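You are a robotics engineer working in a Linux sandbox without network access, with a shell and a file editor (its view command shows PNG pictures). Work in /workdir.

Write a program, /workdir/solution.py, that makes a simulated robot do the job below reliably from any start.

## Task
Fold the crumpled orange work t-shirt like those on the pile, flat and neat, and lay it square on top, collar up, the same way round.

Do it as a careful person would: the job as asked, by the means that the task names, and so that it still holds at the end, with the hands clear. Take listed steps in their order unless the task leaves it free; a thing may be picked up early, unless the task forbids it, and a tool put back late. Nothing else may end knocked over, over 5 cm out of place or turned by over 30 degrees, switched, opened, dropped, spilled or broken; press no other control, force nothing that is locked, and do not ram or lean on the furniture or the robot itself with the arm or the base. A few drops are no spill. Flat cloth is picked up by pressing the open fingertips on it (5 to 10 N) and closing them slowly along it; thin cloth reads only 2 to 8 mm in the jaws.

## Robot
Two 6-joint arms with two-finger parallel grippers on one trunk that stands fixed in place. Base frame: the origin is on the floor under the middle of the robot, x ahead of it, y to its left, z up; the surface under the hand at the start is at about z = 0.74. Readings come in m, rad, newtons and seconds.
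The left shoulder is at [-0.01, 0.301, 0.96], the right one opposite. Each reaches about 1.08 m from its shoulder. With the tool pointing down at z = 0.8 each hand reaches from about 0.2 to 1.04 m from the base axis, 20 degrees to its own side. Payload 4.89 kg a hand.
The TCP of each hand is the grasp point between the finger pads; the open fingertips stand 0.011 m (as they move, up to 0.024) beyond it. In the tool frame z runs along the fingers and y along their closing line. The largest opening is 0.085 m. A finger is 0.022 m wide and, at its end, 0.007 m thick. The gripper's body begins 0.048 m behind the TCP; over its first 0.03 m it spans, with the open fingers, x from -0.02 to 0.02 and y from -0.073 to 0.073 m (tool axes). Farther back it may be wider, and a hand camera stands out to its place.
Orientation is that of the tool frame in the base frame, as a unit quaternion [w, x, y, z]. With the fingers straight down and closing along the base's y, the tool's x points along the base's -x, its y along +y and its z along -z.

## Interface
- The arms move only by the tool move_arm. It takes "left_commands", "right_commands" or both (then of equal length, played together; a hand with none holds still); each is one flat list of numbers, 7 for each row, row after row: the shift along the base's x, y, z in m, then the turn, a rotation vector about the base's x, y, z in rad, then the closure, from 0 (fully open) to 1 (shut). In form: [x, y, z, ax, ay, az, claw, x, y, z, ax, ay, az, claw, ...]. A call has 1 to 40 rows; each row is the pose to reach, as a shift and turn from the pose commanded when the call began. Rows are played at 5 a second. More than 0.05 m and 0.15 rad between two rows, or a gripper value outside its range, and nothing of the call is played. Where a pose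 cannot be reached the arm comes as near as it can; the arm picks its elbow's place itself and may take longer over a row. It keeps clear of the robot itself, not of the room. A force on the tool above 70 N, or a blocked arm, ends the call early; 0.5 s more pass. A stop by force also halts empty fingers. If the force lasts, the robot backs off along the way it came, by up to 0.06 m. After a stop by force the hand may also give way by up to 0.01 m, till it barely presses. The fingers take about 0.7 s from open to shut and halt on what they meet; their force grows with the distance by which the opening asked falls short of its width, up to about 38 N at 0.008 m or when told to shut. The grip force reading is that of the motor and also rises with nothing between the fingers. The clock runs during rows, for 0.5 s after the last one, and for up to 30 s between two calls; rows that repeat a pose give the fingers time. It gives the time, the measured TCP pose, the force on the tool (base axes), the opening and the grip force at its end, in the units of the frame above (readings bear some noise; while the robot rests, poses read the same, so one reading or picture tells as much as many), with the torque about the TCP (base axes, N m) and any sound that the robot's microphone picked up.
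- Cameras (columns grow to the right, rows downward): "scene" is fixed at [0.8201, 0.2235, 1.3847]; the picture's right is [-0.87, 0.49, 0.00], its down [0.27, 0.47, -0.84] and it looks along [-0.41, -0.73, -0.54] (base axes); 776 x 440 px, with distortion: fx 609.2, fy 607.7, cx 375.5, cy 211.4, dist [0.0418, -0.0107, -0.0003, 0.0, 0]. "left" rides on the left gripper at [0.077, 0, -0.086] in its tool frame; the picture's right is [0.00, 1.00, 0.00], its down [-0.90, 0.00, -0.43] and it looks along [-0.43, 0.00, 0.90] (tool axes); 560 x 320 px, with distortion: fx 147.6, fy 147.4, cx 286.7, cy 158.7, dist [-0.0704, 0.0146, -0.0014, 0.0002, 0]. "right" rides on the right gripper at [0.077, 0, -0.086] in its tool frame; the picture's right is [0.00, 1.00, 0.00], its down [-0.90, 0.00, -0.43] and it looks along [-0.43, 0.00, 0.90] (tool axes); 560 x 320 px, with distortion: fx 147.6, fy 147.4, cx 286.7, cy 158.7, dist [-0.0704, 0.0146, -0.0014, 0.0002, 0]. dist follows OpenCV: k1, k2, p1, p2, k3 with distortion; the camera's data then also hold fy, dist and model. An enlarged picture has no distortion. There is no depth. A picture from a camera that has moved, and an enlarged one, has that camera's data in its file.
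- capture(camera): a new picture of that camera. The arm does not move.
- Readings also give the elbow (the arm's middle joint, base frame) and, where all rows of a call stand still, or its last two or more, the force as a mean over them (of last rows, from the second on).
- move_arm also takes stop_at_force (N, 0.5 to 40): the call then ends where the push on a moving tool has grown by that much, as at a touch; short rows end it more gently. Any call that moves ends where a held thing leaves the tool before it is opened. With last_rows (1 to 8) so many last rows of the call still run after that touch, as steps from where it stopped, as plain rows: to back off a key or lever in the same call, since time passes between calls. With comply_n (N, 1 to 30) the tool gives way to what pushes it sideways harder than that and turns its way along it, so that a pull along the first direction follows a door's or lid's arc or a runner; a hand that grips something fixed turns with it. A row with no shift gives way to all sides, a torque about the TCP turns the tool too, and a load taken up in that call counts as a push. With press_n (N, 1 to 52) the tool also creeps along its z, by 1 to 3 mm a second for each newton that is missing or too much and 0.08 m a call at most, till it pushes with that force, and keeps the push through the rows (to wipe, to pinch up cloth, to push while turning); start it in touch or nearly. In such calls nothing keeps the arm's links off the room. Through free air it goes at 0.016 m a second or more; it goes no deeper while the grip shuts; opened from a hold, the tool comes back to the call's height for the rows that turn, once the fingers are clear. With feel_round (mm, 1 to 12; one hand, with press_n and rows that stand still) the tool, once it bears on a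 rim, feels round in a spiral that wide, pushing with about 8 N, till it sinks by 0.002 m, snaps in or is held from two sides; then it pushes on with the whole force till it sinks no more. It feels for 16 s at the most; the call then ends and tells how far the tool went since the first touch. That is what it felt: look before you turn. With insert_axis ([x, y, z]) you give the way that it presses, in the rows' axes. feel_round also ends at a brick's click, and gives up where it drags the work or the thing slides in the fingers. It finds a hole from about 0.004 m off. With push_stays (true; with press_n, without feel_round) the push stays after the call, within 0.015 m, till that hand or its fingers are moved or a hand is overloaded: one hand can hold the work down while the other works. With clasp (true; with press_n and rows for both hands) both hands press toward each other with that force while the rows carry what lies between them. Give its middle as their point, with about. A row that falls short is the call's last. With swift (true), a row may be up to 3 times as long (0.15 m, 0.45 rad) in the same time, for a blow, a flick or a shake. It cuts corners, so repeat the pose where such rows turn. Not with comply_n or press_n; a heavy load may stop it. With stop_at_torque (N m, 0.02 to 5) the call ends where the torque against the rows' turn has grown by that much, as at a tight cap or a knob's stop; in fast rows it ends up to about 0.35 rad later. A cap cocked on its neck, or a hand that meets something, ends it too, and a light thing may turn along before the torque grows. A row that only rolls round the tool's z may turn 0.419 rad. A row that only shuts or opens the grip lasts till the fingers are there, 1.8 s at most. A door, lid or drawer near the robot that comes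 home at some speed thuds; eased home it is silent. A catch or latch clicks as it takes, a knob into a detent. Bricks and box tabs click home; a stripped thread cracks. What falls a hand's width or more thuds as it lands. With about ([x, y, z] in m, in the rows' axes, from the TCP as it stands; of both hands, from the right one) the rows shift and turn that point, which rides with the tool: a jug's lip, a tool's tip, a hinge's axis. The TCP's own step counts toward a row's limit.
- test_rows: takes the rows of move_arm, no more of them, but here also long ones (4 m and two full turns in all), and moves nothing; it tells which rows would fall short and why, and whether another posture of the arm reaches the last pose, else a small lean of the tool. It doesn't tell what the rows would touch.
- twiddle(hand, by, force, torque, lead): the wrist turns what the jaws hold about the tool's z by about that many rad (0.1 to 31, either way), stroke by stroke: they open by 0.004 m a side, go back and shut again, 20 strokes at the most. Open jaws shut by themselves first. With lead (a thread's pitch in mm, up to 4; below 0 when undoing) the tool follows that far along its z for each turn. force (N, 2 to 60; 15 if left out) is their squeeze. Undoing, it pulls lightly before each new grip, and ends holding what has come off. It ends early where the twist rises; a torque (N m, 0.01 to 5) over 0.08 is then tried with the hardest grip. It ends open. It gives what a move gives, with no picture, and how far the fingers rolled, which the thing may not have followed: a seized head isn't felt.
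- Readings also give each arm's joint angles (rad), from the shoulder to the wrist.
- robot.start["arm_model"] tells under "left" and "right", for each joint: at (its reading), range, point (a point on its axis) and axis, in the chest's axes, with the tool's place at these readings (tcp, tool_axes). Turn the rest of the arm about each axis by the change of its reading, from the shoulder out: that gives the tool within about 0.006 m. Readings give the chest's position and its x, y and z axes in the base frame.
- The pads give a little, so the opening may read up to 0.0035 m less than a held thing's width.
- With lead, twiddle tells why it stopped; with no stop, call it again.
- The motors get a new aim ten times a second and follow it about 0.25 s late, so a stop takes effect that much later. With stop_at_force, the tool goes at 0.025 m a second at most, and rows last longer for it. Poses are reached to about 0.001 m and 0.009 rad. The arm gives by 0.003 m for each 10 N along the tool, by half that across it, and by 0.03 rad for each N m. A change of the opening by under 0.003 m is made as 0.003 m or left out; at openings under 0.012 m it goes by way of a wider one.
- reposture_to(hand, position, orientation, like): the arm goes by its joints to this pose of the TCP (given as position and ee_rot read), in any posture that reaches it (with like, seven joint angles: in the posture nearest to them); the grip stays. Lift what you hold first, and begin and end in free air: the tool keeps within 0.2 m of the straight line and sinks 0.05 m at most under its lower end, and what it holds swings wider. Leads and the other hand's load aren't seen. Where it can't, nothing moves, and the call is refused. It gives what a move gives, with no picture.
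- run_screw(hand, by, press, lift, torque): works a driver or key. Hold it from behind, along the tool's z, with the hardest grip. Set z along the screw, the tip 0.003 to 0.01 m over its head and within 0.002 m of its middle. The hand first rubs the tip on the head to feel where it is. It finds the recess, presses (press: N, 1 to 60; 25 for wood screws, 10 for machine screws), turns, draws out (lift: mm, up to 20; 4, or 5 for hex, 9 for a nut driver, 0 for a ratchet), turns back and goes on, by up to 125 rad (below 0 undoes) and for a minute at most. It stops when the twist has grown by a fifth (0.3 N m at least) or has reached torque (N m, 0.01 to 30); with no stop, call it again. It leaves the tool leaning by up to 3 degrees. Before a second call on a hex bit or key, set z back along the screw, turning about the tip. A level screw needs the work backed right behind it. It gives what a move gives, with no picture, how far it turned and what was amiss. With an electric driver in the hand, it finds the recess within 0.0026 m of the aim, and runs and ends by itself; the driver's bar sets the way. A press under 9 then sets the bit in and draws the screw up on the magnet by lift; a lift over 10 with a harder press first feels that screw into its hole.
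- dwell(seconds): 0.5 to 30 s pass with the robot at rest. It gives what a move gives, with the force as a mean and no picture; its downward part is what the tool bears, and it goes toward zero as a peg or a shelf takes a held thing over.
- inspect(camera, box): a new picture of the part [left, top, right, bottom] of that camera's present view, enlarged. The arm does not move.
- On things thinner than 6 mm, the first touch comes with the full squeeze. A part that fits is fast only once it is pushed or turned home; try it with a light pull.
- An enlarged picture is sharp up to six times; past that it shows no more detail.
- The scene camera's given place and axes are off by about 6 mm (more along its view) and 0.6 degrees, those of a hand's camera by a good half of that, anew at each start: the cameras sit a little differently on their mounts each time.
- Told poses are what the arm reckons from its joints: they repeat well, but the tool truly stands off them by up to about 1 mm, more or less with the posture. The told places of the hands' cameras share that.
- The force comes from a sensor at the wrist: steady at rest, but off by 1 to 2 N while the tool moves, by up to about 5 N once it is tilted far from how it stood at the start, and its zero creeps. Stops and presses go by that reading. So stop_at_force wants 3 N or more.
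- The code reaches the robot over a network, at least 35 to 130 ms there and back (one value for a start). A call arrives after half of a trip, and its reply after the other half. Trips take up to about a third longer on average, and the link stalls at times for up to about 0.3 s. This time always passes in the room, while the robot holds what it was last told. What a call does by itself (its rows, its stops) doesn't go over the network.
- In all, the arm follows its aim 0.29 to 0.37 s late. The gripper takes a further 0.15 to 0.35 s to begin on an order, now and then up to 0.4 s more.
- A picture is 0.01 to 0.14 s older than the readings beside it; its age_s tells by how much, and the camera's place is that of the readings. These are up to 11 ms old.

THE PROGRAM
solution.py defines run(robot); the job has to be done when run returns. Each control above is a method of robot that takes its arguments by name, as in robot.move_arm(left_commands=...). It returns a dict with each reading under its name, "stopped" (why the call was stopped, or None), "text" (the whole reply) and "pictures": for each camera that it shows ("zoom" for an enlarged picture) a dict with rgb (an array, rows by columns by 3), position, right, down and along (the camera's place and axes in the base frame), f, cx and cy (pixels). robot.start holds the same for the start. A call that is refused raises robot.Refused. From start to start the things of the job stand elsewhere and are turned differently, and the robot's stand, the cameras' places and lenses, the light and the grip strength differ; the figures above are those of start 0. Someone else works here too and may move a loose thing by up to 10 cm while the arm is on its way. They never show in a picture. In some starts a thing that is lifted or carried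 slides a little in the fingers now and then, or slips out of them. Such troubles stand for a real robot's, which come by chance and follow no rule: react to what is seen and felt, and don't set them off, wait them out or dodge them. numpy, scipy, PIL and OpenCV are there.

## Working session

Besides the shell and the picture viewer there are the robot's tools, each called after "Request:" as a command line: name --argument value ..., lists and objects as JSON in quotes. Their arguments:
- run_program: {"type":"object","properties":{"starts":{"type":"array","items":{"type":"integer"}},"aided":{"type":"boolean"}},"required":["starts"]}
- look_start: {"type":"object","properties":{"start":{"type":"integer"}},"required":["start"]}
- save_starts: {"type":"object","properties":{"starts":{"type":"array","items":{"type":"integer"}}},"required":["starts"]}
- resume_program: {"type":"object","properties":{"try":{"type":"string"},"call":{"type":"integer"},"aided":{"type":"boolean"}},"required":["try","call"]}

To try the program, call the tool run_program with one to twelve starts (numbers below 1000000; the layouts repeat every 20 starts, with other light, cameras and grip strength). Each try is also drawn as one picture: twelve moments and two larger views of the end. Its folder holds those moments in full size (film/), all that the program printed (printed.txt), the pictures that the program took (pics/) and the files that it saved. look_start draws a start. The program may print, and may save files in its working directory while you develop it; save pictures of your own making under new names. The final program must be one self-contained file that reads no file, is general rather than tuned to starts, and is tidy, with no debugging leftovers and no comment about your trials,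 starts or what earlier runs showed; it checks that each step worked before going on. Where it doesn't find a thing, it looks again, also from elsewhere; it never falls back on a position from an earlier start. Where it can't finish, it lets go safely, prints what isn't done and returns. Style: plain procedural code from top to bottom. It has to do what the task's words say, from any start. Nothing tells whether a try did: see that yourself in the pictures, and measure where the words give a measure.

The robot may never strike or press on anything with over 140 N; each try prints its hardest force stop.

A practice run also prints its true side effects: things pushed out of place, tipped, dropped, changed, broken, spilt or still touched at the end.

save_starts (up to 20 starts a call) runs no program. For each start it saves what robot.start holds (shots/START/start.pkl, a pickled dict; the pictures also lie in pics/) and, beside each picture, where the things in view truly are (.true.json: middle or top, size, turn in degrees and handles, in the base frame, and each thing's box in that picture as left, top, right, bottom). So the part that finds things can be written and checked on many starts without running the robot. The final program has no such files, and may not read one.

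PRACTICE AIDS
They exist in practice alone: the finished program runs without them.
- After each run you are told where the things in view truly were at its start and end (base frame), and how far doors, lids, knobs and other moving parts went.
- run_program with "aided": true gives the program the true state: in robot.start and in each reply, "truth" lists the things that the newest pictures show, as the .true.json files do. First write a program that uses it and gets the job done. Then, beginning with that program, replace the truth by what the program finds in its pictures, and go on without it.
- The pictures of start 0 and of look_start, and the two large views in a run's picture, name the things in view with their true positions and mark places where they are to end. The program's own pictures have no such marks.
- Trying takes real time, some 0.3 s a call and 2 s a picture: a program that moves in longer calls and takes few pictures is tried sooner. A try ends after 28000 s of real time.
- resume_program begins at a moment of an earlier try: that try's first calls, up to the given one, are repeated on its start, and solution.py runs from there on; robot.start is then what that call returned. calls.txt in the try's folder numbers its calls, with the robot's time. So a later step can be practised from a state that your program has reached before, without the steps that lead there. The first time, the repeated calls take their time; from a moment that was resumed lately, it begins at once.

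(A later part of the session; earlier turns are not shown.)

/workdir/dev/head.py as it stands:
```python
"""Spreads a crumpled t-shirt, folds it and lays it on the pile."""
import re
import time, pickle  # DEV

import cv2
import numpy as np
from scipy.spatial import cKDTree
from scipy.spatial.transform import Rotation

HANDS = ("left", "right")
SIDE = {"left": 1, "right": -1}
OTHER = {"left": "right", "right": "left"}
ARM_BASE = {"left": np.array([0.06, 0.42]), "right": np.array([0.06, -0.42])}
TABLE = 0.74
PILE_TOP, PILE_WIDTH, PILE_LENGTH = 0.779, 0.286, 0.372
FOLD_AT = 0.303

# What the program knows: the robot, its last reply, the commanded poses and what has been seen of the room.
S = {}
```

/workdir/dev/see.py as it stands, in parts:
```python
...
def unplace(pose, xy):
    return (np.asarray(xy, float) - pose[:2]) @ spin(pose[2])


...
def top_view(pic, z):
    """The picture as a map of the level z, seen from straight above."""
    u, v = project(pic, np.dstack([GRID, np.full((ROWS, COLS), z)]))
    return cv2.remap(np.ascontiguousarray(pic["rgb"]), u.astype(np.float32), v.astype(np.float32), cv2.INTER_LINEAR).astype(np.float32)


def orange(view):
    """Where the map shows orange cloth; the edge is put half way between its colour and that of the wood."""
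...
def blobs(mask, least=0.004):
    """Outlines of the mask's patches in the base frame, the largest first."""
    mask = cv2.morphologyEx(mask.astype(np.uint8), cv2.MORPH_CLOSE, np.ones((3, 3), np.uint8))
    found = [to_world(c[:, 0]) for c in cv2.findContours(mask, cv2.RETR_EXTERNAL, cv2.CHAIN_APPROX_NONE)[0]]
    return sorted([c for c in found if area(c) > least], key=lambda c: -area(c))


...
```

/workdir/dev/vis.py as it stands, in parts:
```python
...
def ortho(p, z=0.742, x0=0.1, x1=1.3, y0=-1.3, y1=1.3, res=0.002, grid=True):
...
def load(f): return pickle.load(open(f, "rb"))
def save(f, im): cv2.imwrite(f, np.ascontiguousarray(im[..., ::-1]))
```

View /workdir/pics/o1.png

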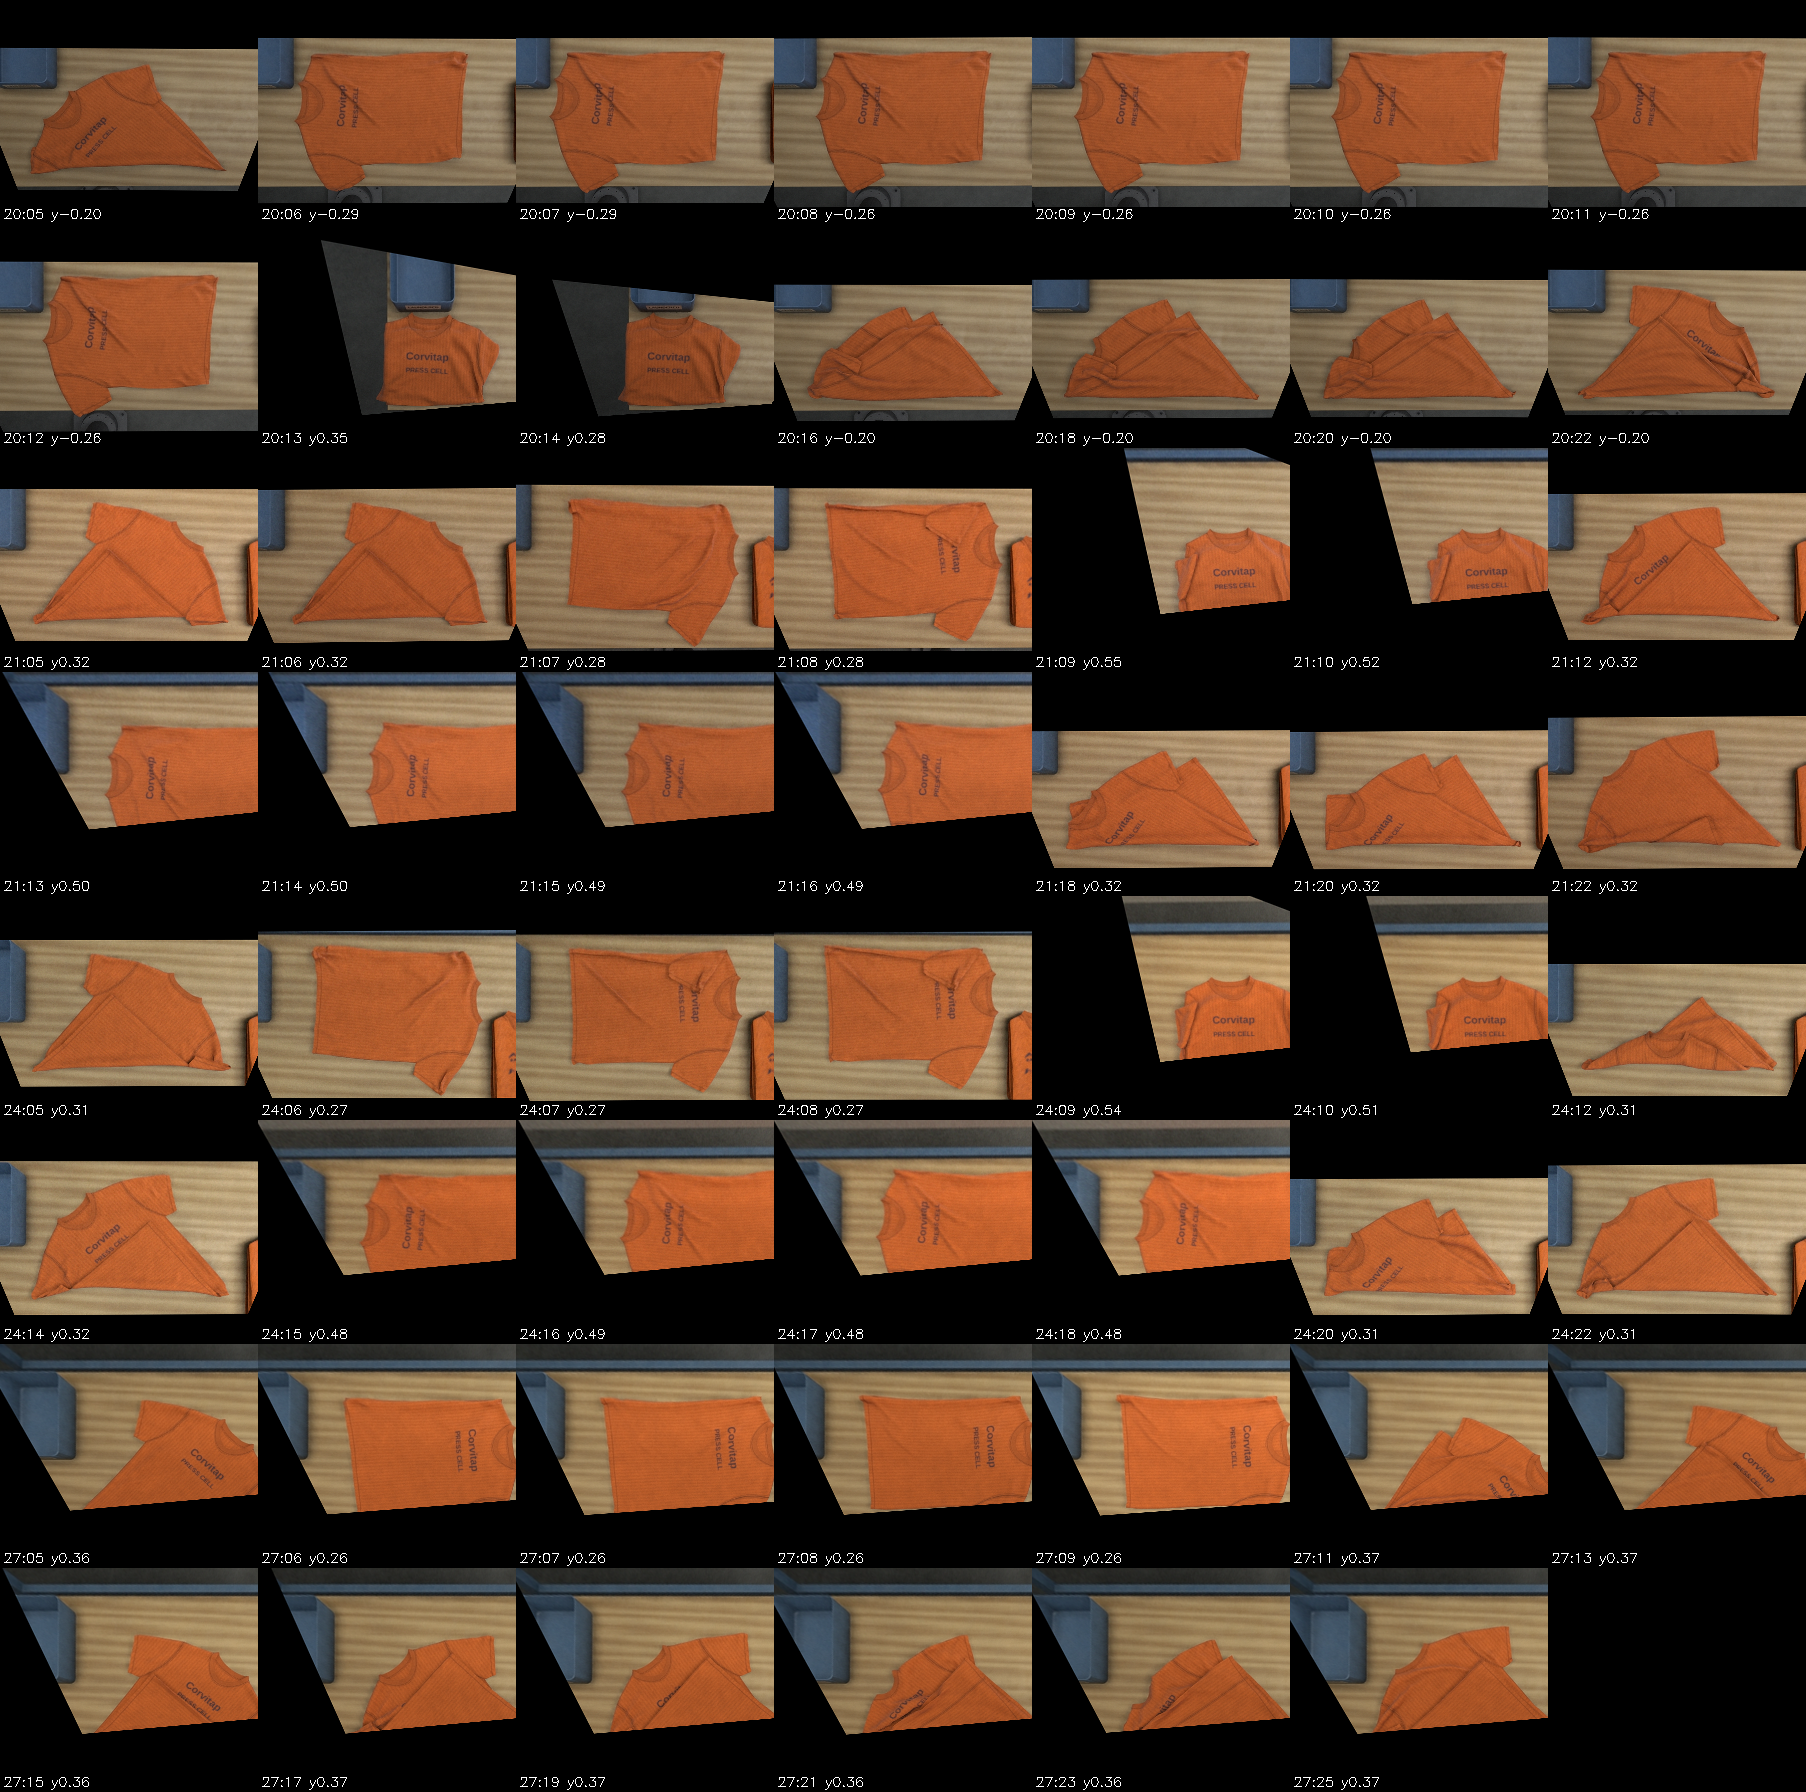

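```bash
cd /workdir/runs; grep -n -B4 -A1 "pinch not" 017_start21/log.txt | cut -c1-250 | head -12; grep -n -B12 "pinch not" 017_start21/log.txt | cut -c1-250 | grep -v "^.*!" | head;  echo; python3 ../dev/lg.py 017_start3[34] | cut -c1-200 | sed 's/!left hand */L/g; s/!right hand */R/g'; echo; grep -m12 -n -B2 "! left" 017_start33/log.txt | cut -c1-250 | head -24
```

```text
24-    ! right hand o row 1 (row 1: joint 6 at its end (1 is at the shoulder); short by 0.031 m and 0.105 rad) [[0.426, 0.668, 0.904], [0.765, 0.179, 0.924]]
25-    ! right hand o row 1 (row 1: joint 6 at its end (1 is at the shoulder); short by 0.034 m and 0.105 rad) [[0.423, 0.672, 0.881], [0.77, 0.184, 0.916]]
26-    ! right hand o row 1 (row 1: joint 6 at its end (1 is at the shoulder); short by 0.029 m and 0.087 rad) [[0.421, 0.674, 0.861], [0.773, 0.188, 0.909]]
27-    ! right hand o row 1 (row 1: joint 6 at its end (1 is at the shoulder); short by 0.036 m and 0.105 rad) [[0.421, 0.676, 0.842], [0.779, 0.193, 0.901]]
28:[pinch not reached] real 807 call 39 clk 107.6 stop None | l [0.4211, 0.6761, 0.8415] F[-0.7, -0.4, -0.1] w0.04 g0.0 | r [0.7787, 0.1934, 0.9006] F[3.7, 1.0, 2.3] w0.0403 g0.1
29-[LOOK] real 814 call 43 clk 114.6 stop None | l [0.6553, 0.3178, 1.2941] F[0.6, 0.8, 0.3] w0.0847 g0.1 | r [0.4195, -0.6197, 1.1495] F[-0.5, -0.1, -0.4] w0.0833 g0.2
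16-[down] real 784 call 28 clk 89.4 stop None | l [0.4202, 0.6888, 0.7812] F[0.7, -1.2, 0.2] w0.0044 g43.8 | r [0.4201, -0.0541, 0.7804] F[-0.3, 1.3, -0.2] w0.003 g43.6
17-[LOOK] real 799 call 32 clk 95.5 stop None | l [0.6403, 0.3177, 1.2943] F[0.4, -0.1, -0.5] w0.0847 g0.0 | r [0.4196, -0.6208, 1.1499] F[-0.7, 0.5, -0.1] w0.0851 g0.0
18-  fit 5 [0.263, 0.533, 3.988] score 1.865 area 0.228 print 0.0 sides [-1]
19-  edges [1.0, 0.0, 0.016, 1.0]
20-take [0.418, 0.68] [0.832, 0.276] 45.7 [[135.7, 0.0], [195.7, 0.0]]
28:[pinch not reached] real 807 call 39 clk 107.6 stop None | l [0.4211, 0.6761, 0.8415] F[-0.7, -0.4, -0.1] w0.04 g0.0 | r [0.7787, 0.1934, 0.9006] F[3.7, 1.0, 2.3] w0.0403 g0.1

== 017_start33
 #2 th301 s0.54 A0.044 pr1 [] e0007 p(0.0072,0.0055) LLLLLLLNOTREACHED LLLL!lef
 #6 th107 s0.76 A0.068 pr0 [] e0008 p(0.0079) p(0.0036,0.0065) L0.382>0.493
 #8 th71 s0.77 A0.073 pr0 [] e0009 p(0.0065) p(0.0036,0.0043) L0.404>0.495
 #10 th307 s0.75 A0.075 pr0 [] e0008 p(0.0079) p(0.0067,0.0019) L0.457>0.604
 #12 th75 s0.69 A0.123 pr0 [] e0007 p(0.0053) p(0.0029,0.0067) L0.473>0.624
 #14 th224 s0.72 A0.111 pr18 [] e4007 p(0.0024) p(0.0019,0.0024) L0.59>0.739
 #16 th1 s0.62 A0.148 pr0 [] e0323 p(0.0031) p(0.006,0.0029) L0.634>0.769
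 #18 th245 s0.71 A0.121 pr0 [] e4008 p(0.0029) p(0.0029,0.0043) L0.593>0.725
 #20 th224 s0.79 A0.129 pr4 [] e9009 p(0.0031) p(0.0029,0.0017) L0.56>0.737
 #22 th201 s0.69 A0.075 pr0 [] e9003 p(0.0031) p(0.0029,0.0055) L0.582>0.766
 #24 th316 s1.50 A0.158 pr31 [] e0709 p(0.0024) p(0.0029,0.0019) L0.572>0.752
 #26 th312 s1.46 A0.175 pr17 [1] e0809 p(0.0031,0.0019)
 #27 th359 s1.34 A0.237 pr14 [-1] e9079 p(0.0041,0.0024)
 #28 th3 s1.44 A0.243 pr0 [-1] e9079 p(0.0031,0.0036)
   [down] real 4883 call 267 clk 869.0 stop None

9-[hung] real 590 call 17 clk 60.6 stop None | l [0.4204, 0.62, 1.1501] F[-0.7, 0.3, -0.4] w0.0852 g0.1 | r [0.5046, 0.0441, 1.6468] F[0.4, 1.7, 0.8] w0.0048 g3.7
10-tail left [0.608, -0.619] -75
11:    ! left hand ou row 16 (row 16: joint 3 at its end (1 is at the shoulder); short by 0.01 m and 0.017 rad) [[0.593, -0.487, 0.938]]
12:    ! left hand ou row 1 (row 1: joint 3 at its end (1 is at the shoulder); short by 0.027 m and 0.052 rad) [[0.593, -0.488, 0.938]]
13:    ! left hand ou row 1 (row 1: joint 3 at its end (1 is at the shoulder); short by 0.033 m and 0.052 rad) [[0.592, -0.489, 0.937]]
14:    ! left hand ou row 1 (row 1: joint 3 at its end (1 is at the shoulder); short by 0.039 m and 0.052 rad) [[0.592, -0.49, 0.935]]
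15:    ! left hand ou row 1 (row 1: joint 3 at its end (1 is at the shoulder); short by 0.034 m and 0.035 rad) [[0.592, -0.491, 0.933]]
16:    ! left hand ou row 1 (row 1: joint 3 at its end (1 is at the shoulder); short by 0.041 m and 0.035 rad) [[0.592, -0.492, 0.931]]
17:    ! left hand ou row 1 (row 1: joint 3 at its end (1 is at the shoulder); short by 0.04 m and 0.035 rad) [[0.591, -0.493, 0.929]]
18-[pinch not reached] real 751 call 27 clk 80.0 stop None | l [0.5909, -0.4926, 0.9289] F[0.5, -0.7, -0.7] w0.0379 g0.1 | r [0.5206, -0.4899, 1.0908] F[-0.2, 0.6, -1.1] w0.0031 g41.7
19-tail left [0.605, -0.619] -75
20:    ! left hand ou row 16 (row 16: joint 3 at its end (1 is at the shoulder); short by 0.007 m and 0.017 rad) [[0.59, -0.489, 0.937]]
21:    ! left hand ou row 1 (row 1: joint 3 at its end (1 is at the shoulder); short by 0.025 m and 0.052 rad) [[0.59, -0.49, 0.936]]
22:    ! left hand ou row 1 (row 1: joint 3 at its end (1 is at the shoulder); short by 0.032 m and 0.052 rad) [[0.59, -0.49, 0.935]]
23:    ! left hand ou row 1 (row 1: joint 3 at its end (1 is at the shoulder); short by 0.038 m and 0.052 rad) [[0.589, -0.492, 0.934]]
24:    ! left hand ou row 1 (row 1: joint 3 at its end (1 is at the shoulder); short by 0.045 m and 0.052 rad) [[0.589, -0.493, 0.932]]
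```

```bash
cd /workdir/runs; head -9 017_start33/log.txt | cut -c1-250; echo; ls 017_start34; cat 017_start34/log.txt | grep -v "^    ! [lr]" | cut -c1-200 | head -40; cd ../dev; python3 -c "
from vis import *
ims=[]
for f in ['33/p01_survey','33/p03_tail','33/p04_tail','34/p01_survey','34/p03_tail','34/p04_tail']:
    try: ims.append(ortho(load('../runs/017_start'+f+'.pkl'),res=0.004,x0=0.1,x1=1.2,y0=-1.1,y1=1.1))
    except Exception as e: print(e); ims.append(ims[-1]*0)
save('../pics/o1.png',np.vstack([np.hstack(ims[:3]),np.hstack(ims[3:])]))"
```

```text
survey [0.571, -0.383, -1.569] 0.292 [0.706, 0.652] [0.546, 0.194]
[LOOK] real 9 call 6 clk 8.6 stop None | l [0.4198, 0.6197, 1.1505] F[-0.2, 0.0, -0.2] w0.0852 g0.0 | r [0.5604, 0.1876, 1.2925] F[0.3, 1.2, 0.7] w0.0852 g0.1
  fit 2 [0.066, -0.169, 5.259] score 0.536 area 0.044 print 0.88 sides []
  edges [0.0, 0.0, 0.0, 0.772]
[heap] real 170 call 7 clk 25.0 stop None | l [0.5403, 0.1613, 0.8306] F[0.0, -0.2, -0.1] w0.0077 g12.0 | r [0.4195, -0.6199, 1.1497] F[-1.2, 1.6, 0.1] w0.0852 g0.0
[hung] real 229 call 8 clk 29.1 stop None | l [0.5168, 0.0626, 1.4035] F[0.0, -0.1, -1.6] w0.0072 g10.7 | r [0.4195, -0.62, 1.1496] F[0.4, 0.9, -0.3] w0.0852 g0.1
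tail right [0.525, 0.226] 90
[pinched] real 494 call 14 clk 51.7 stop None | l [0.5197, 0.5101, 0.9239] F[0.0, -0.4, -1.1] w0.0072 g10.9 | r [0.5248, 0.2268, 0.7672] F[-0.8, 1.3, 7.0] w0.0055 g7.3
[hung] real 590 call 17 clk 60.6 stop None | l [0.4204, 0.62, 1.1501] F[-0.7, 0.3, -0.4] w0.0852 g0.1 | r [0.5046, 0.0441, 1.6468] F[0.4, 1.7, 0.8] w0.0048 g3.7

calls.txt
film
film.png
log.txt
p01_survey.pkl
p02_shirt.pkl
p03_tail.pkl
p04_tail.pkl
p05_tail.pkl
p06_shirt.pkl
p07_shirt.pkl
p08_tail.pkl
p09_shirt.pkl
p10_tail.pkl
p11_shirt.pkl
p12_shirt.pkl
p13_shirt.pkl
p14_shirt.pkl
p15_shirt.pkl
p16_tail.pkl
p17_tail.pkl
p18_shirt.pkl
p19_tail.pkl
p20_shirt.pkl
p21_tail.pkl
p22_shirt.pkl
p23_shirt.pkl
p24_shirt.pkl
pics
printed.txt
solution.py
survey [0.617, -0.435, -1.575] 0.338 [0.756, 0.586] [0.538, 0.093]
[LOOK] real 9 call 6 clk 8.2 stop None | l [0.4204, 0.6199, 1.15] F[0.0, -0.4, 0.3] w0.0851 g0.1 | r [0.5544, 0.0901, 1.2935] F[0.1, 0.3, -0.3] w0.0851 g0.0
  fit 2 [0.149, 0.471, 3.936] score 0.505 area 0.044 print 0.4 sides []
  edges [0.0, 0.0, 0.0, 0.667]
[heap] real 74 call 7 clk 17.2 stop None | l [0.5375, 0.0665, 0.8305] F[-0.5, -1.1, 0.4] w0.0112 g25.2 | r [0.4194, -0.6203, 1.1502] F[0.1, 0.6, -0.2] w0.0851 g0.0
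[hung] real 147 call 8 clk 21.4 stop None | l [0.515, 0.0115, 1.4032] F[0.3, -0.2, -1.4] w0.0104 g24.8 | r [0.4195, -0.6201, 1.1502] F[0.0, 0.3, 0.1] w0.0851 g0.1
tail right [0.516, 0.183] 90
[pinched] real 479 call 14 clk 44.9 stop None | l [0.5197, 0.4574, 0.9237] F[0.2, -0.4, -0.5] w0.0104 g24.8 | r [0.5154, 0.1831, 0.7707] F[-0.8, 0.8, 7.5] w0.0061 g5.0
[hung] real 580 call 17 clk 54.5 stop None | l [0.4197, 0.6197, 1.1499] F[-0.7, -0.6, -0.5] w0.0847 g0.0 | r [0.5046, -0.0073, 1.6474] F[-1.2, -0.7, -3.2] w0.0032 g25.0
tail left [0.621, -0.671] -75
[pinch not reached] real 729 call 28 clk 75.8 stop None | l [0.5968, -0.4758, 0.9541] F[-0.1, -0.8, 0.5] w0.0409 g0.0 | r [0.5198, -0.5427, 1.0903] F[0.0, 0.3, -0.6] w0.0032 g24.6
tail left [0.622, -0.671] -75
[pinch not reached] real 856 call 39 clk 94.7 stop None | l [0.5958, -0.4755, 0.9534] F[-0.2, -0.9, 0.3] w0.0401 g0.1 | r [0.5197, -0.5427, 1.0904] F[0.4, 0.6, -0.3] w0.0032 g25.0
    ! stopped stopped in row 5 (right hand): the held thing left the tool; the commanded pose is now the measured one
[LOOK] real 910 call 47 clk 110.3 stop None | l [0.4199, 0.6197, 1.1502] F[0.3, -0.2, -0.3] w0.0851 g0.0 | r [0.5649, -0.1727, 1.2943] F[-0.2, 0.3, -0.1] w0.0851 g0.1
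  fit 6 [0.027, -0.499, 5.202] score 0.533 area 0.03 print 0.0 sides []
  edges [0.0, 0.0, 0.0, 0.632]
[heap] real 913 call 48 clk 116.5 stop None | l [0.4199, 0.6199, 1.1502] F[0.3, -0.4, 0.1] w0.0851 g0.0 | r [0.538, -0.1898, 0.8301] F[-0.2, 0.1, 0.5] w0.0 g18.7
[LOOK] real 920 call 52 clk 121.7 stop None | l [0.4198, 0.6199, 1.1502] F[-0.3, -0.6, -0.1] w0.0851 g0.0 | r [0.5684, -0.1743, 1.2937] F[-0.2, 0.0, -0.2] w0.0832 g0.0
  fit 7 [0.018, -0.484, 5.175] score 0.532 area 0.03 print 0.0 sides []
  edges [0.0, 0.0, 0.0, 0.596]
end right [0.632, -0.26] 90
[pinched] real 1047 call 56 clk 138.3 stop None | l [0.4197, 0.6199, 1.1502] F[-0.3, -0.2, 0.2] w0.0851 g0.1 | r [0.6318, -0.2597, 0.7663] F[-1.6, -0.1, 7.4] w0.0068 g3.8
[hung] real 1126 call 57 clk 144.2 stop None | l [0.4199, 0.6199, 1.1502] F[-0.5, -0.8, 0.3] w0.0851 g0.1 | r [0.5038, -0.0078, 1.6483] F[-1.3, -1.0, -3.3] w0.004 g25.6
tail left [0.462, -0.203] -90
[pinched] real 1295 call 63 clk 162.7 stop None | l [0.4619, -0.2032, 0.7652] F[0.2, -2.1, 6.3] w0.0036 g25.1 | r [0.5199, -0.5424, 1.0915] F[0.1, 0.1, -0.8] w0.0036 g24.8
    ! stopped stopped in row 5 (left hand): the force on the tool changed by as much as was asked; the commanded pose now lies on the row's line, as far along as the tool got
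stretch from 0.456 to 0.61
[taut] real 1397 call 66 clk 174.2 stop stopped in row 5 (left hand): the force on the tool changed by as much as was asked; the commanded pose now lies on the row's line, as far along as the tool got
[hanging] real 1419 call 67 clk 177.0 stop None | l [0.8728, 0.4467, 1.2329] F[-0.2, -1.8, -0.2] w0.0036 g24.8 | r [0.8695, -0.1361, 1.2322] F[-0.3, 0.4, -1.2] w0.0036 g24.8
[down] real 1458 call 68 clk 181.2 stop None | l [0.4203, 0.4471, 0.7806] F[0.4, -0.4, 0.0] w0.0036 g24.6 | r [0.4198, -0.1323, 0.7818] F[1.1, 0.6, 1.3] w0.004 g24.9
[LOOK] real 1491 call 72 clk 187.6 stop None | l [0.4202, 0.6199, 1.1499] F[-0.3, -0.7, 0.3] w0.0847 g0.1 | r [0.6324, 0.1499, 1.2926] F[-0.7, -0.1, -0.5] w0.0847 g0.1
  fit 9 [0.24, 0.375, 3.678] score 0.752 area 0.127 print 0.0 sides []
  edges [1.0, 0.0, 0.0, 0.737]
end left [0.443, 0.405] -90
[pinched] real 1566 call 76 clk 208.2 stop None | l [0.4431, 0.4048, 0.7673] F[-1.8, -0.8, 6.6] w0.0076 g3.7 | r [0.4195, -0.6204, 1.1509] F[-0.2, 0.3, 0.3] w0.0847 g0.1
[hung] real 1615 call 77 clk 214.0 stop None | l [0.5042, 0.0215, 1.6498] F[-0.7, -1.5, -0.8] w0.0047 g25.3 | r [0.4196, -0.6204, 1.1508] F[-0.1, 0.2, 0.0] w0.0847 g0.1
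tail right [0.511, 0.041] 90
[pinched] real 1779 call 83 clk 238.1 stop None | l [0.5196, 0.5576, 1.0914] F[-0.1, -0.7, -0.3] w0.0044 g24.8 | r [0.512, 0.0412, 0.7667] F[1.1, 0.9, 6.4] w0.0076 g2.6
    ! stopped stopped in row 6 (left hand): the force on the tool changed by as much as was asked; the commanded pose now lies on the row's line, as far along as the tool got
```

View /workdir/pics/o1.png

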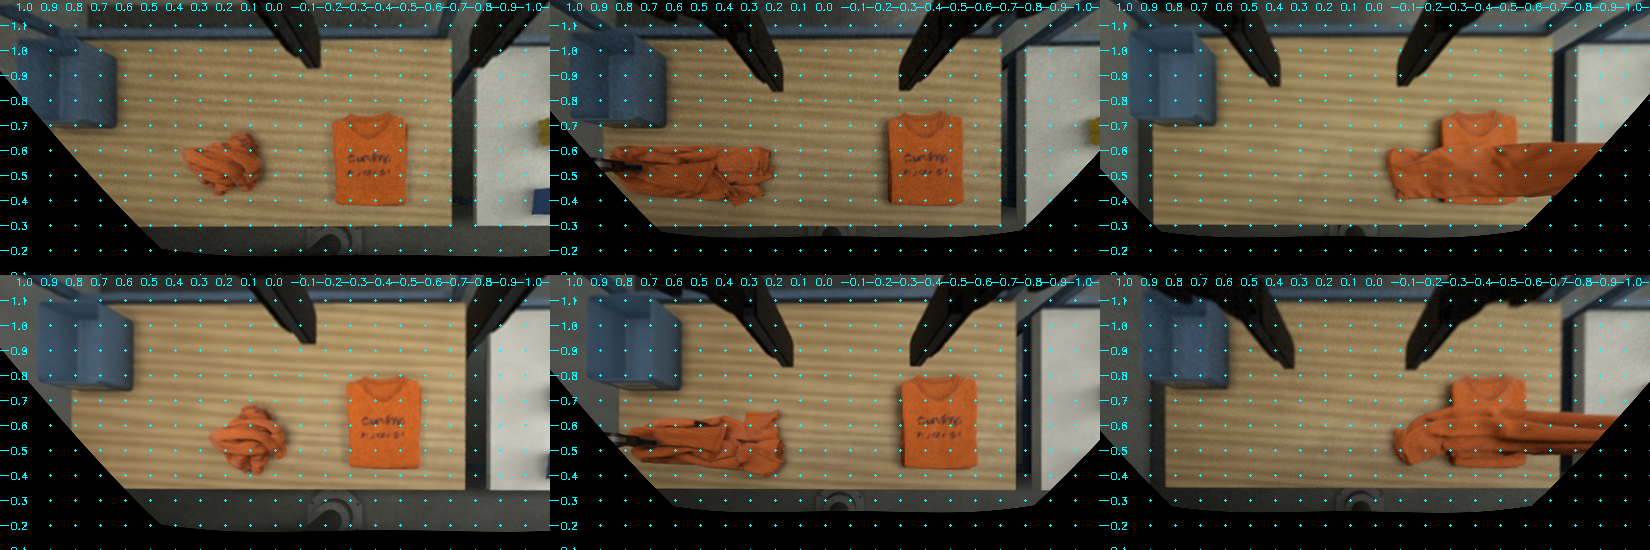

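```bash
cd /workdir/dev; cat e13.py; python3 -c "
from vis import *
ims=[];ch=[]
for f,cx,cy in [('015_start11/p06_f',0.57,-0.256),('017_start23/p21_pile',0.46,-0.338),('017_start32/p11_pile',0.55,-0.272),('017_start39/p14_pile',0.71,-0.127)]:
    p=load('../runs/'+f+'.pkl'); o=ortho(p,z=0.787,x0=cx-0.25,x1=cx+0.25,y0=cy-0.2,y1=cy+0.2,res=0.001)[:500,:400]; ims.append(o)
    g=cv2.GaussianBlur(ortho(p,z=0.787,x0=cx-0.25,x1=cx+0.25,y0=cy-0.2,y1=cy+0.2,res=0.001,grid=False)[:500,:400].astype(np.float32),(0,0),2)+1
    q=g[...,2]/g[...,0]; m=np.median(q[150:350,120:280]); print(m)
    ch.append(cv2.cvtColor(np.clip(128+(q-m)*1500,0,255).astype(np.uint8),cv2.COLOR_GRAY2RGB))
save('../pics/o1.png',np.vstack([np.hstack(ims),np.hstack(ch)]))"; cat ../runs/016_start0/log.txt | head -20 | cut -c1-400
```

```text
LIMIT = 600

def run(robot):
    begin(robot)
    go({h: [raised(h, 1.15), aim(h, [0.55, 0.4 * SIDE[h] - 0.05, 1.3], 0, 0.0), ()] for h in HANDS})
    status("survey")
    for h in HANDS: shot(h, h)
    pic = pickle.load(open("p02_right.pkl", "rb"))
    ring = min([b for b in blobs(orange(top_view(pic, 0.775)), 0.08)], key=lambda b: b.mean(0)[1])
    x, y = ring.mean(0)
    go({"right": [aim("right", [x + 0.06, y, 1.2], 0, 0.0), ()]})
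    pic = shot("right", "w")
    u, v = project(pic, [[x + i * 0.27, y + j * 0.25, TABLE] for i in (-1, 1) for j in (-1, 1)])
    box = [int(max(0, u.min())), int(max(0, v.min())), int(min(559, u.max())), int(min(319, v.max()))]
    keep("pile", S["robot"].inspect(camera="right", box=box)["pictures"]["zoom"])
0.26103285
0.22488892
0.23564121
0.229249
[survey] real 2 call 2 clk 4.5 stop None | l [0.5498, 0.3503, 1.3246] F[-0.1, 0.2, 0.4] w0.0852 g0.2 | r [0.5501, -0.4501, 1.3232] F[-0.1, -0.3, 0.1] w0.0852 g0.0
```

View /workdir/pics/o1.png

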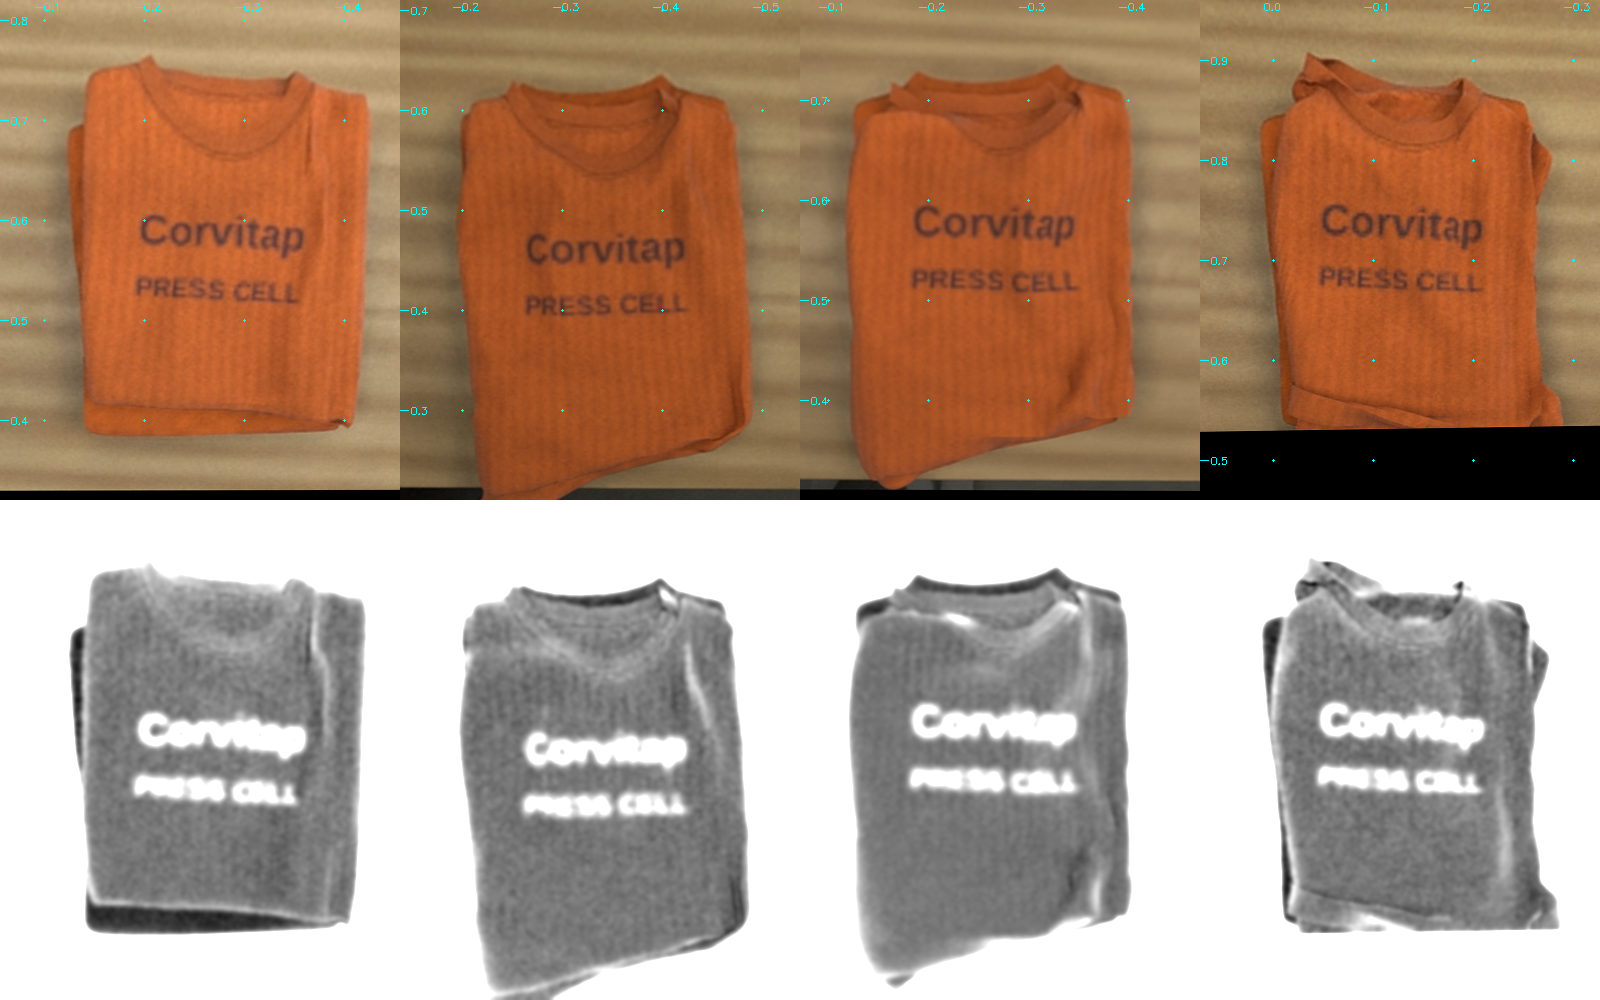

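```bash
cd /workdir/dev; cat > m2.py <<'EOF'
import glob,json,pickle,sys
from vis import *
src=open('head.py').read()+open('see.py').read(); exec(src)
acc=[];ims=[]
for d in sorted(glob.glob('../runs/016_start*')):
    s=d.split('start')[1]
    t=[x for x in json.load(open(glob.glob(f'../shots/{s}/pics/*scene*.true.json')[0]))['things'] if 'folded' in x['name']]
    if not t: t=[x for f in glob.glob(f'../shots/{s}/pics/*.true.json') for x in json.load(open(f))['things'] if 'folded' in x['name']]
    if not t: continue
    t=max(t,key=lambda x:x['centre'][2]); pose=np.r_[t['centre'][:2],np.radians(t['yaw'])]
    p=load(d+'/p04_pile.pkl')
    ring=min(blobs(orange(top_view(p,0.769)),0.07),key=lambda b:np.linalg.norm(b.mean(0)-pose[:2]))
    u,v=unplace(pose,ring).T
    row=[u[np.abs(v)<0.1].min(),u[np.abs(v)<0.1].max(),v[np.abs(u)<0.1].min(),v[np.abs(u)<0.02].max(),v.max(),v[np.abs(np.abs(u)-0.125)<0.004].max()]
    acc.append(row); print(s,t['size'],t['foot_top_z'],np.round(row,3),np.round(p['position'][:2]-pose[:2],2))
print(np.mean(acc,0).round(4),np.std(acc,0).round(4))
EOF
python3 m2.py; grep -n "test_rows" -A4 lib0.py e*.py move_v1.py | head -40
```

```text
1 [0.286, 0.372, 0.02] [0.76, 0.779] [-0.142  0.148 -0.189  0.16   0.173  0.148] [-0.03 -0.  ]
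12 [0.286, 0.372, 0.02] [0.76, 0.779] [-0.146  0.144 -0.188  0.16   0.175  0.148] [-0.03 -0.  ]
13 [0.286, 0.372, 0.02] [0.76, 0.779] [-0.141  0.144 -0.185  0.158  0.171  0.146] [-0.04 -0.  ]
14 [0.286, 0.372, 0.02] [0.76, 0.779] [-0.139  0.152 -0.192  0.158  0.171  0.148] [-0.04 -0.01]
19 [0.286, 0.372, 0.02] [0.76, 0.779] [-0.143  0.14  -0.183  0.158  0.173  0.148] [-0.05  0.01]
3 [0.286, 0.372, 0.02] [0.76, 0.779] [-0.141  0.148 -0.182  0.164  0.177  0.152] [-0.03 -0.  ]
4 [0.286, 0.372, 0.02] [0.76, 0.779] [-0.137  0.148 -0.184  0.158  0.171  0.148] [-0.03 -0.01]
6 [0.286, 0.372, 0.02] [0.76, 0.779] [-0.138  0.146 -0.183  0.158  0.171  0.146] [-0.03 -0.  ]
7 [0.286, 0.372, 0.02] [0.76, 0.779] [-0.139  0.144 -0.19   0.152  0.167  0.14 ] [-0.04 -0.  ]
8 [0.286, 0.372, 0.02] [0.76, 0.779] [-0.141  0.148 -0.186  0.162  0.175  0.15 ] [-0.03 -0.01]
[-0.1406  0.146  -0.1862  0.1586  0.1722  0.1473] [0.0026 0.0032 0.0031 0.003  0.0027 0.003 ]
e10.py:15:    return S["robot"].test_rows(**cmd)["text"]
e10.py-16-
e10.py-17-def run(robot):
e10.py-18-    begin(robot)
e10.py-19-    go({h: [([0.5, SIDE[h] * 0.25, 1.2], tool(), 1.0)] for h in HANDS})
--
e2.py:17:            print(robot.test_rows(left_commands=list(d) + [0, -0.3, 0, 0])["text"])
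e2.py-18-    else:
e2.py-19-        c = np.array(shirt()["centre"])
e2.py-20-        go(left=[([c[0], c[1], 0.9], tool()), ([c[0], c[1], 0.83],)], right=[([0.5, -0.45, 1.15], tool())])
e2.py-21-        status("in")
```

```bash
cd /workdir; sed -n 1,29p dev/e10.py; grep -l "test_rows" runs/*/calls.txt; for d in $(grep -l test_rows runs/*/calls.txt | tail -2); do head -c 1500 $(dirname $d)/printed.txt; head -c 1500 $(dirname $d)/log.txt; done; grep -h "^    ! [lr]" runs/017_start2[014]/log.txt | sed 's/.*(row [0-9]*: //' | cut -c1-50 | sed 's/[0-9]\.[0-9]*/N/g' | sort | uniq -c | sort -rn | head
```

```text
LIMIT = 500

def lean_pose(h, tip, yaw, lean):
    """lean about the x axis (positive: fingers toward +y) and then as reach needs"""
    d = tip[:2] - ARM_BASE[h]
    az = np.degrees(np.arctan2(d[1], d[0]))
    base = tool(yaw, lean, 90)
    tilts = range(0, 91, 3) if np.linalg.norm(d) > 0.4 else range(0, -46, -3)
    rots = [tool(0, t, az) * tool().inv() * base for t in tilts]
    return min([(tip - r.apply([0, 0, 0.024]), r, 1.0) for r in rots], key=lambda w: strain(h, *w[:2]))

def test(ways):
    cmd = {h + "_commands": [float(v) for p, r, c in ways[h] for v in (*(p - S["pos"][h]), *(r * S["rot"][h].inv()).as_rotvec(), 1.0)] for h in ways}
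    return S["robot"].test_rows(**cmd)["text"]

def run(robot):
    begin(robot)
    go({h: [([0.5, SIDE[h] * 0.25, 1.2], tool(), 1.0)] for h in HANDS})
    import itertools
    out = {}
    for far, line, px, p, lean in itertools.product(HANDS, (1, -1), (0.47, 0.57, 0.72), (-0.4, -0.3, -0.2, -0.1), (0, 35)):
        pts = [(0.1, 1.3), (p + line * 0.085, 1.29), (p - line * 0.035, 1.18), (p - line * 0.155, 1.07), (p, 0.93), (p + line * 0.14, 0.8)]
        ways = {h: [lean_pose(h, np.array([px + (0.12 if h == far else -0.17), y, z]), 0, lean if h == "right" else 0) for y, z in pts] for h in HANDS}
        try:
            out[far, line, px, p, lean] = test(ways)
        except Exception as e:
            out[far, line, px, p, lean] = "ERR " + str(e)
        log(far, line, px, p, lean, out[far, line, px, p, lean].replace("\n", " / ")[:600])
runs/004_start2/calls.txt
runs/013_start11/calls.txt
[up] real 3 clk 3.1 stop None | l [0.5494, 0.3502, 1.2503] F[-1.6, 1.0, 2.0] w0.0851 g0.1 | r [0.6699, -0.6808, 0.8496] F[-0.2, 0.4, 0.2] w0.0 g30.7
      T [[0.488, 0.1, 0.742], [0.622, 0.069, 0.741], [0.532, -0.023, 0.743], [0.556, 0.132, 0.741]] neck [0.761, 0.035, 0.749] 0.13 0.881
[near] real 5 clk 4.4 stop None | l [0.5492, 0.3502, 1.2504] F[-0.4, 0.6, 0.8] w0.0851 g0.1 | r [0.6702, -0.6801, 0.7899] F[0.5, 0.0, 0.1] w0.0 g30.5
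      T [[0.488, 0.1, 0.742], [0.622, 0.069, 0.741], [0.532, -0.023, 0.743], [0.556, 0.132, 0.741]] neck [0.761, 0.035, 0.749] 0.13 0.881
[touch] real 7 clk 6.6 stop stopped in row 8 (right hand): the force on the tool changed by as much as was asked; the commanded pose now lies on the row's line, as far along as the tool got | l [0.5493, 0.3502, 1.2503] F[-1.0, 0.5, 1.0] w0.0851 g0.1 | r [0.67, -0.6802, 0.7637] F[-0.5, 0.4, 0.8] w0.0 g30.7
      T [[0.488, 0.1, 0.742], [0.622, 0.069, 0.741], [0.532, -0.023, 0.743], [0.556, 0.132, 0.741]] neck [0.761, 0.035, 0.749] 0.13 0.881
clock: 6.6
left_position: [0.5493, 0.3502, 1.2503]
left_ee_rot: [0.573, 0.003, 0.82, 0.001]
left_ft_force: [-1.0, 0.5, 1.0]
left_ft_torque: [-0.03, 0.06, 0.0]
left_gripper_width: 0.0851
left_finger_force: 0.1
left_joint angles: [-0.258, -0.429, 0.0, 2.276, 3.056, 1.328, -0.096]
left_elbow: [-0.1091, 0.3679, 1.346]
right_position: [0.67, -0.6802, 0.7637]
right_ee_rot: [0.0, -0.002, 1.0, 0.0]
right_ft_force: [-0.5, 0.4, 0.8]
right_ft_torque: [0.01, -0.03, 0.02]
right_gripper_wileft 1 0.47 -0.4 0 left hand would fall short: row 4 (row 4: joint 3 at its end (1 is at the shoulder); short by 0.005 m and 0.017 rad; another posture of the arm reaches the last pose)
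left 1 0.47 -0.4 35 left hand would fall short: row 4 (row 4: joint 3 at its end (1 is at the shoulder); short by 0.005 m and 0.017 rad; another posture of the arm reaches the last pose)
left 1 0.47 -0.3 0 every row is in reach
left 1 0.47 -0.3 35 every row is in reach
left 1 0.47 -0.2 0 every row is in reach
left 1 0.47 -0.2 35 every row is in reach
left 1 0.47 -0.1 0 every row is in reach
left 1 0.47 -0.1 35 every row is in reach
left 1 0.57 -0.4 0 left hand would fall short: row 4, 5 (row 4: joint 3 at its end (1 is at the shoulder); short by 0.106 m and 0.07 rad; another posture of the arm reaches the last pose)
left 1 0.57 -0.4 35 left hand would fall short: row 4, 5 (row 4: joint 3 at its end (1 is at the shoulder); short by 0.106 m and 0.07 rad; another posture of the arm reaches the last pose)
left 1 0.57 -0.3 0 every row is in reach
left 1 0.57 -0.3 35 every row is in reach
left 1 0.57 -0.2 0 every row is in reach
left 1 0.57 -0.2 35 every row is in reach
left 1 0.57 -0.1 0 every row is in reach
left 1 0.57 -0.1 35 every row is in reach
left 1 0.72 -0.4 0 left hand would fall short: row 2, 3, 4, 5 (row 2: joint 3 at its end (1 is at the shoulder); short by 0.013 m and 0.035 rad; another posture of the arm reaches the last pose)
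left 1 0.72 -0.4 35 left hand would fall short: row 2, 3,     47 the arm would meet the other arm; short by N m
      7 joint 6 at its end (1 is at the shoulder); short b
      5 the arm would meet the other arm; short by N m 
      4 joint 3 at its end (1 is at the shoulder); short bhead: cannot open 'runs/004_start2/log.txt' for reading: No such file or directory
```

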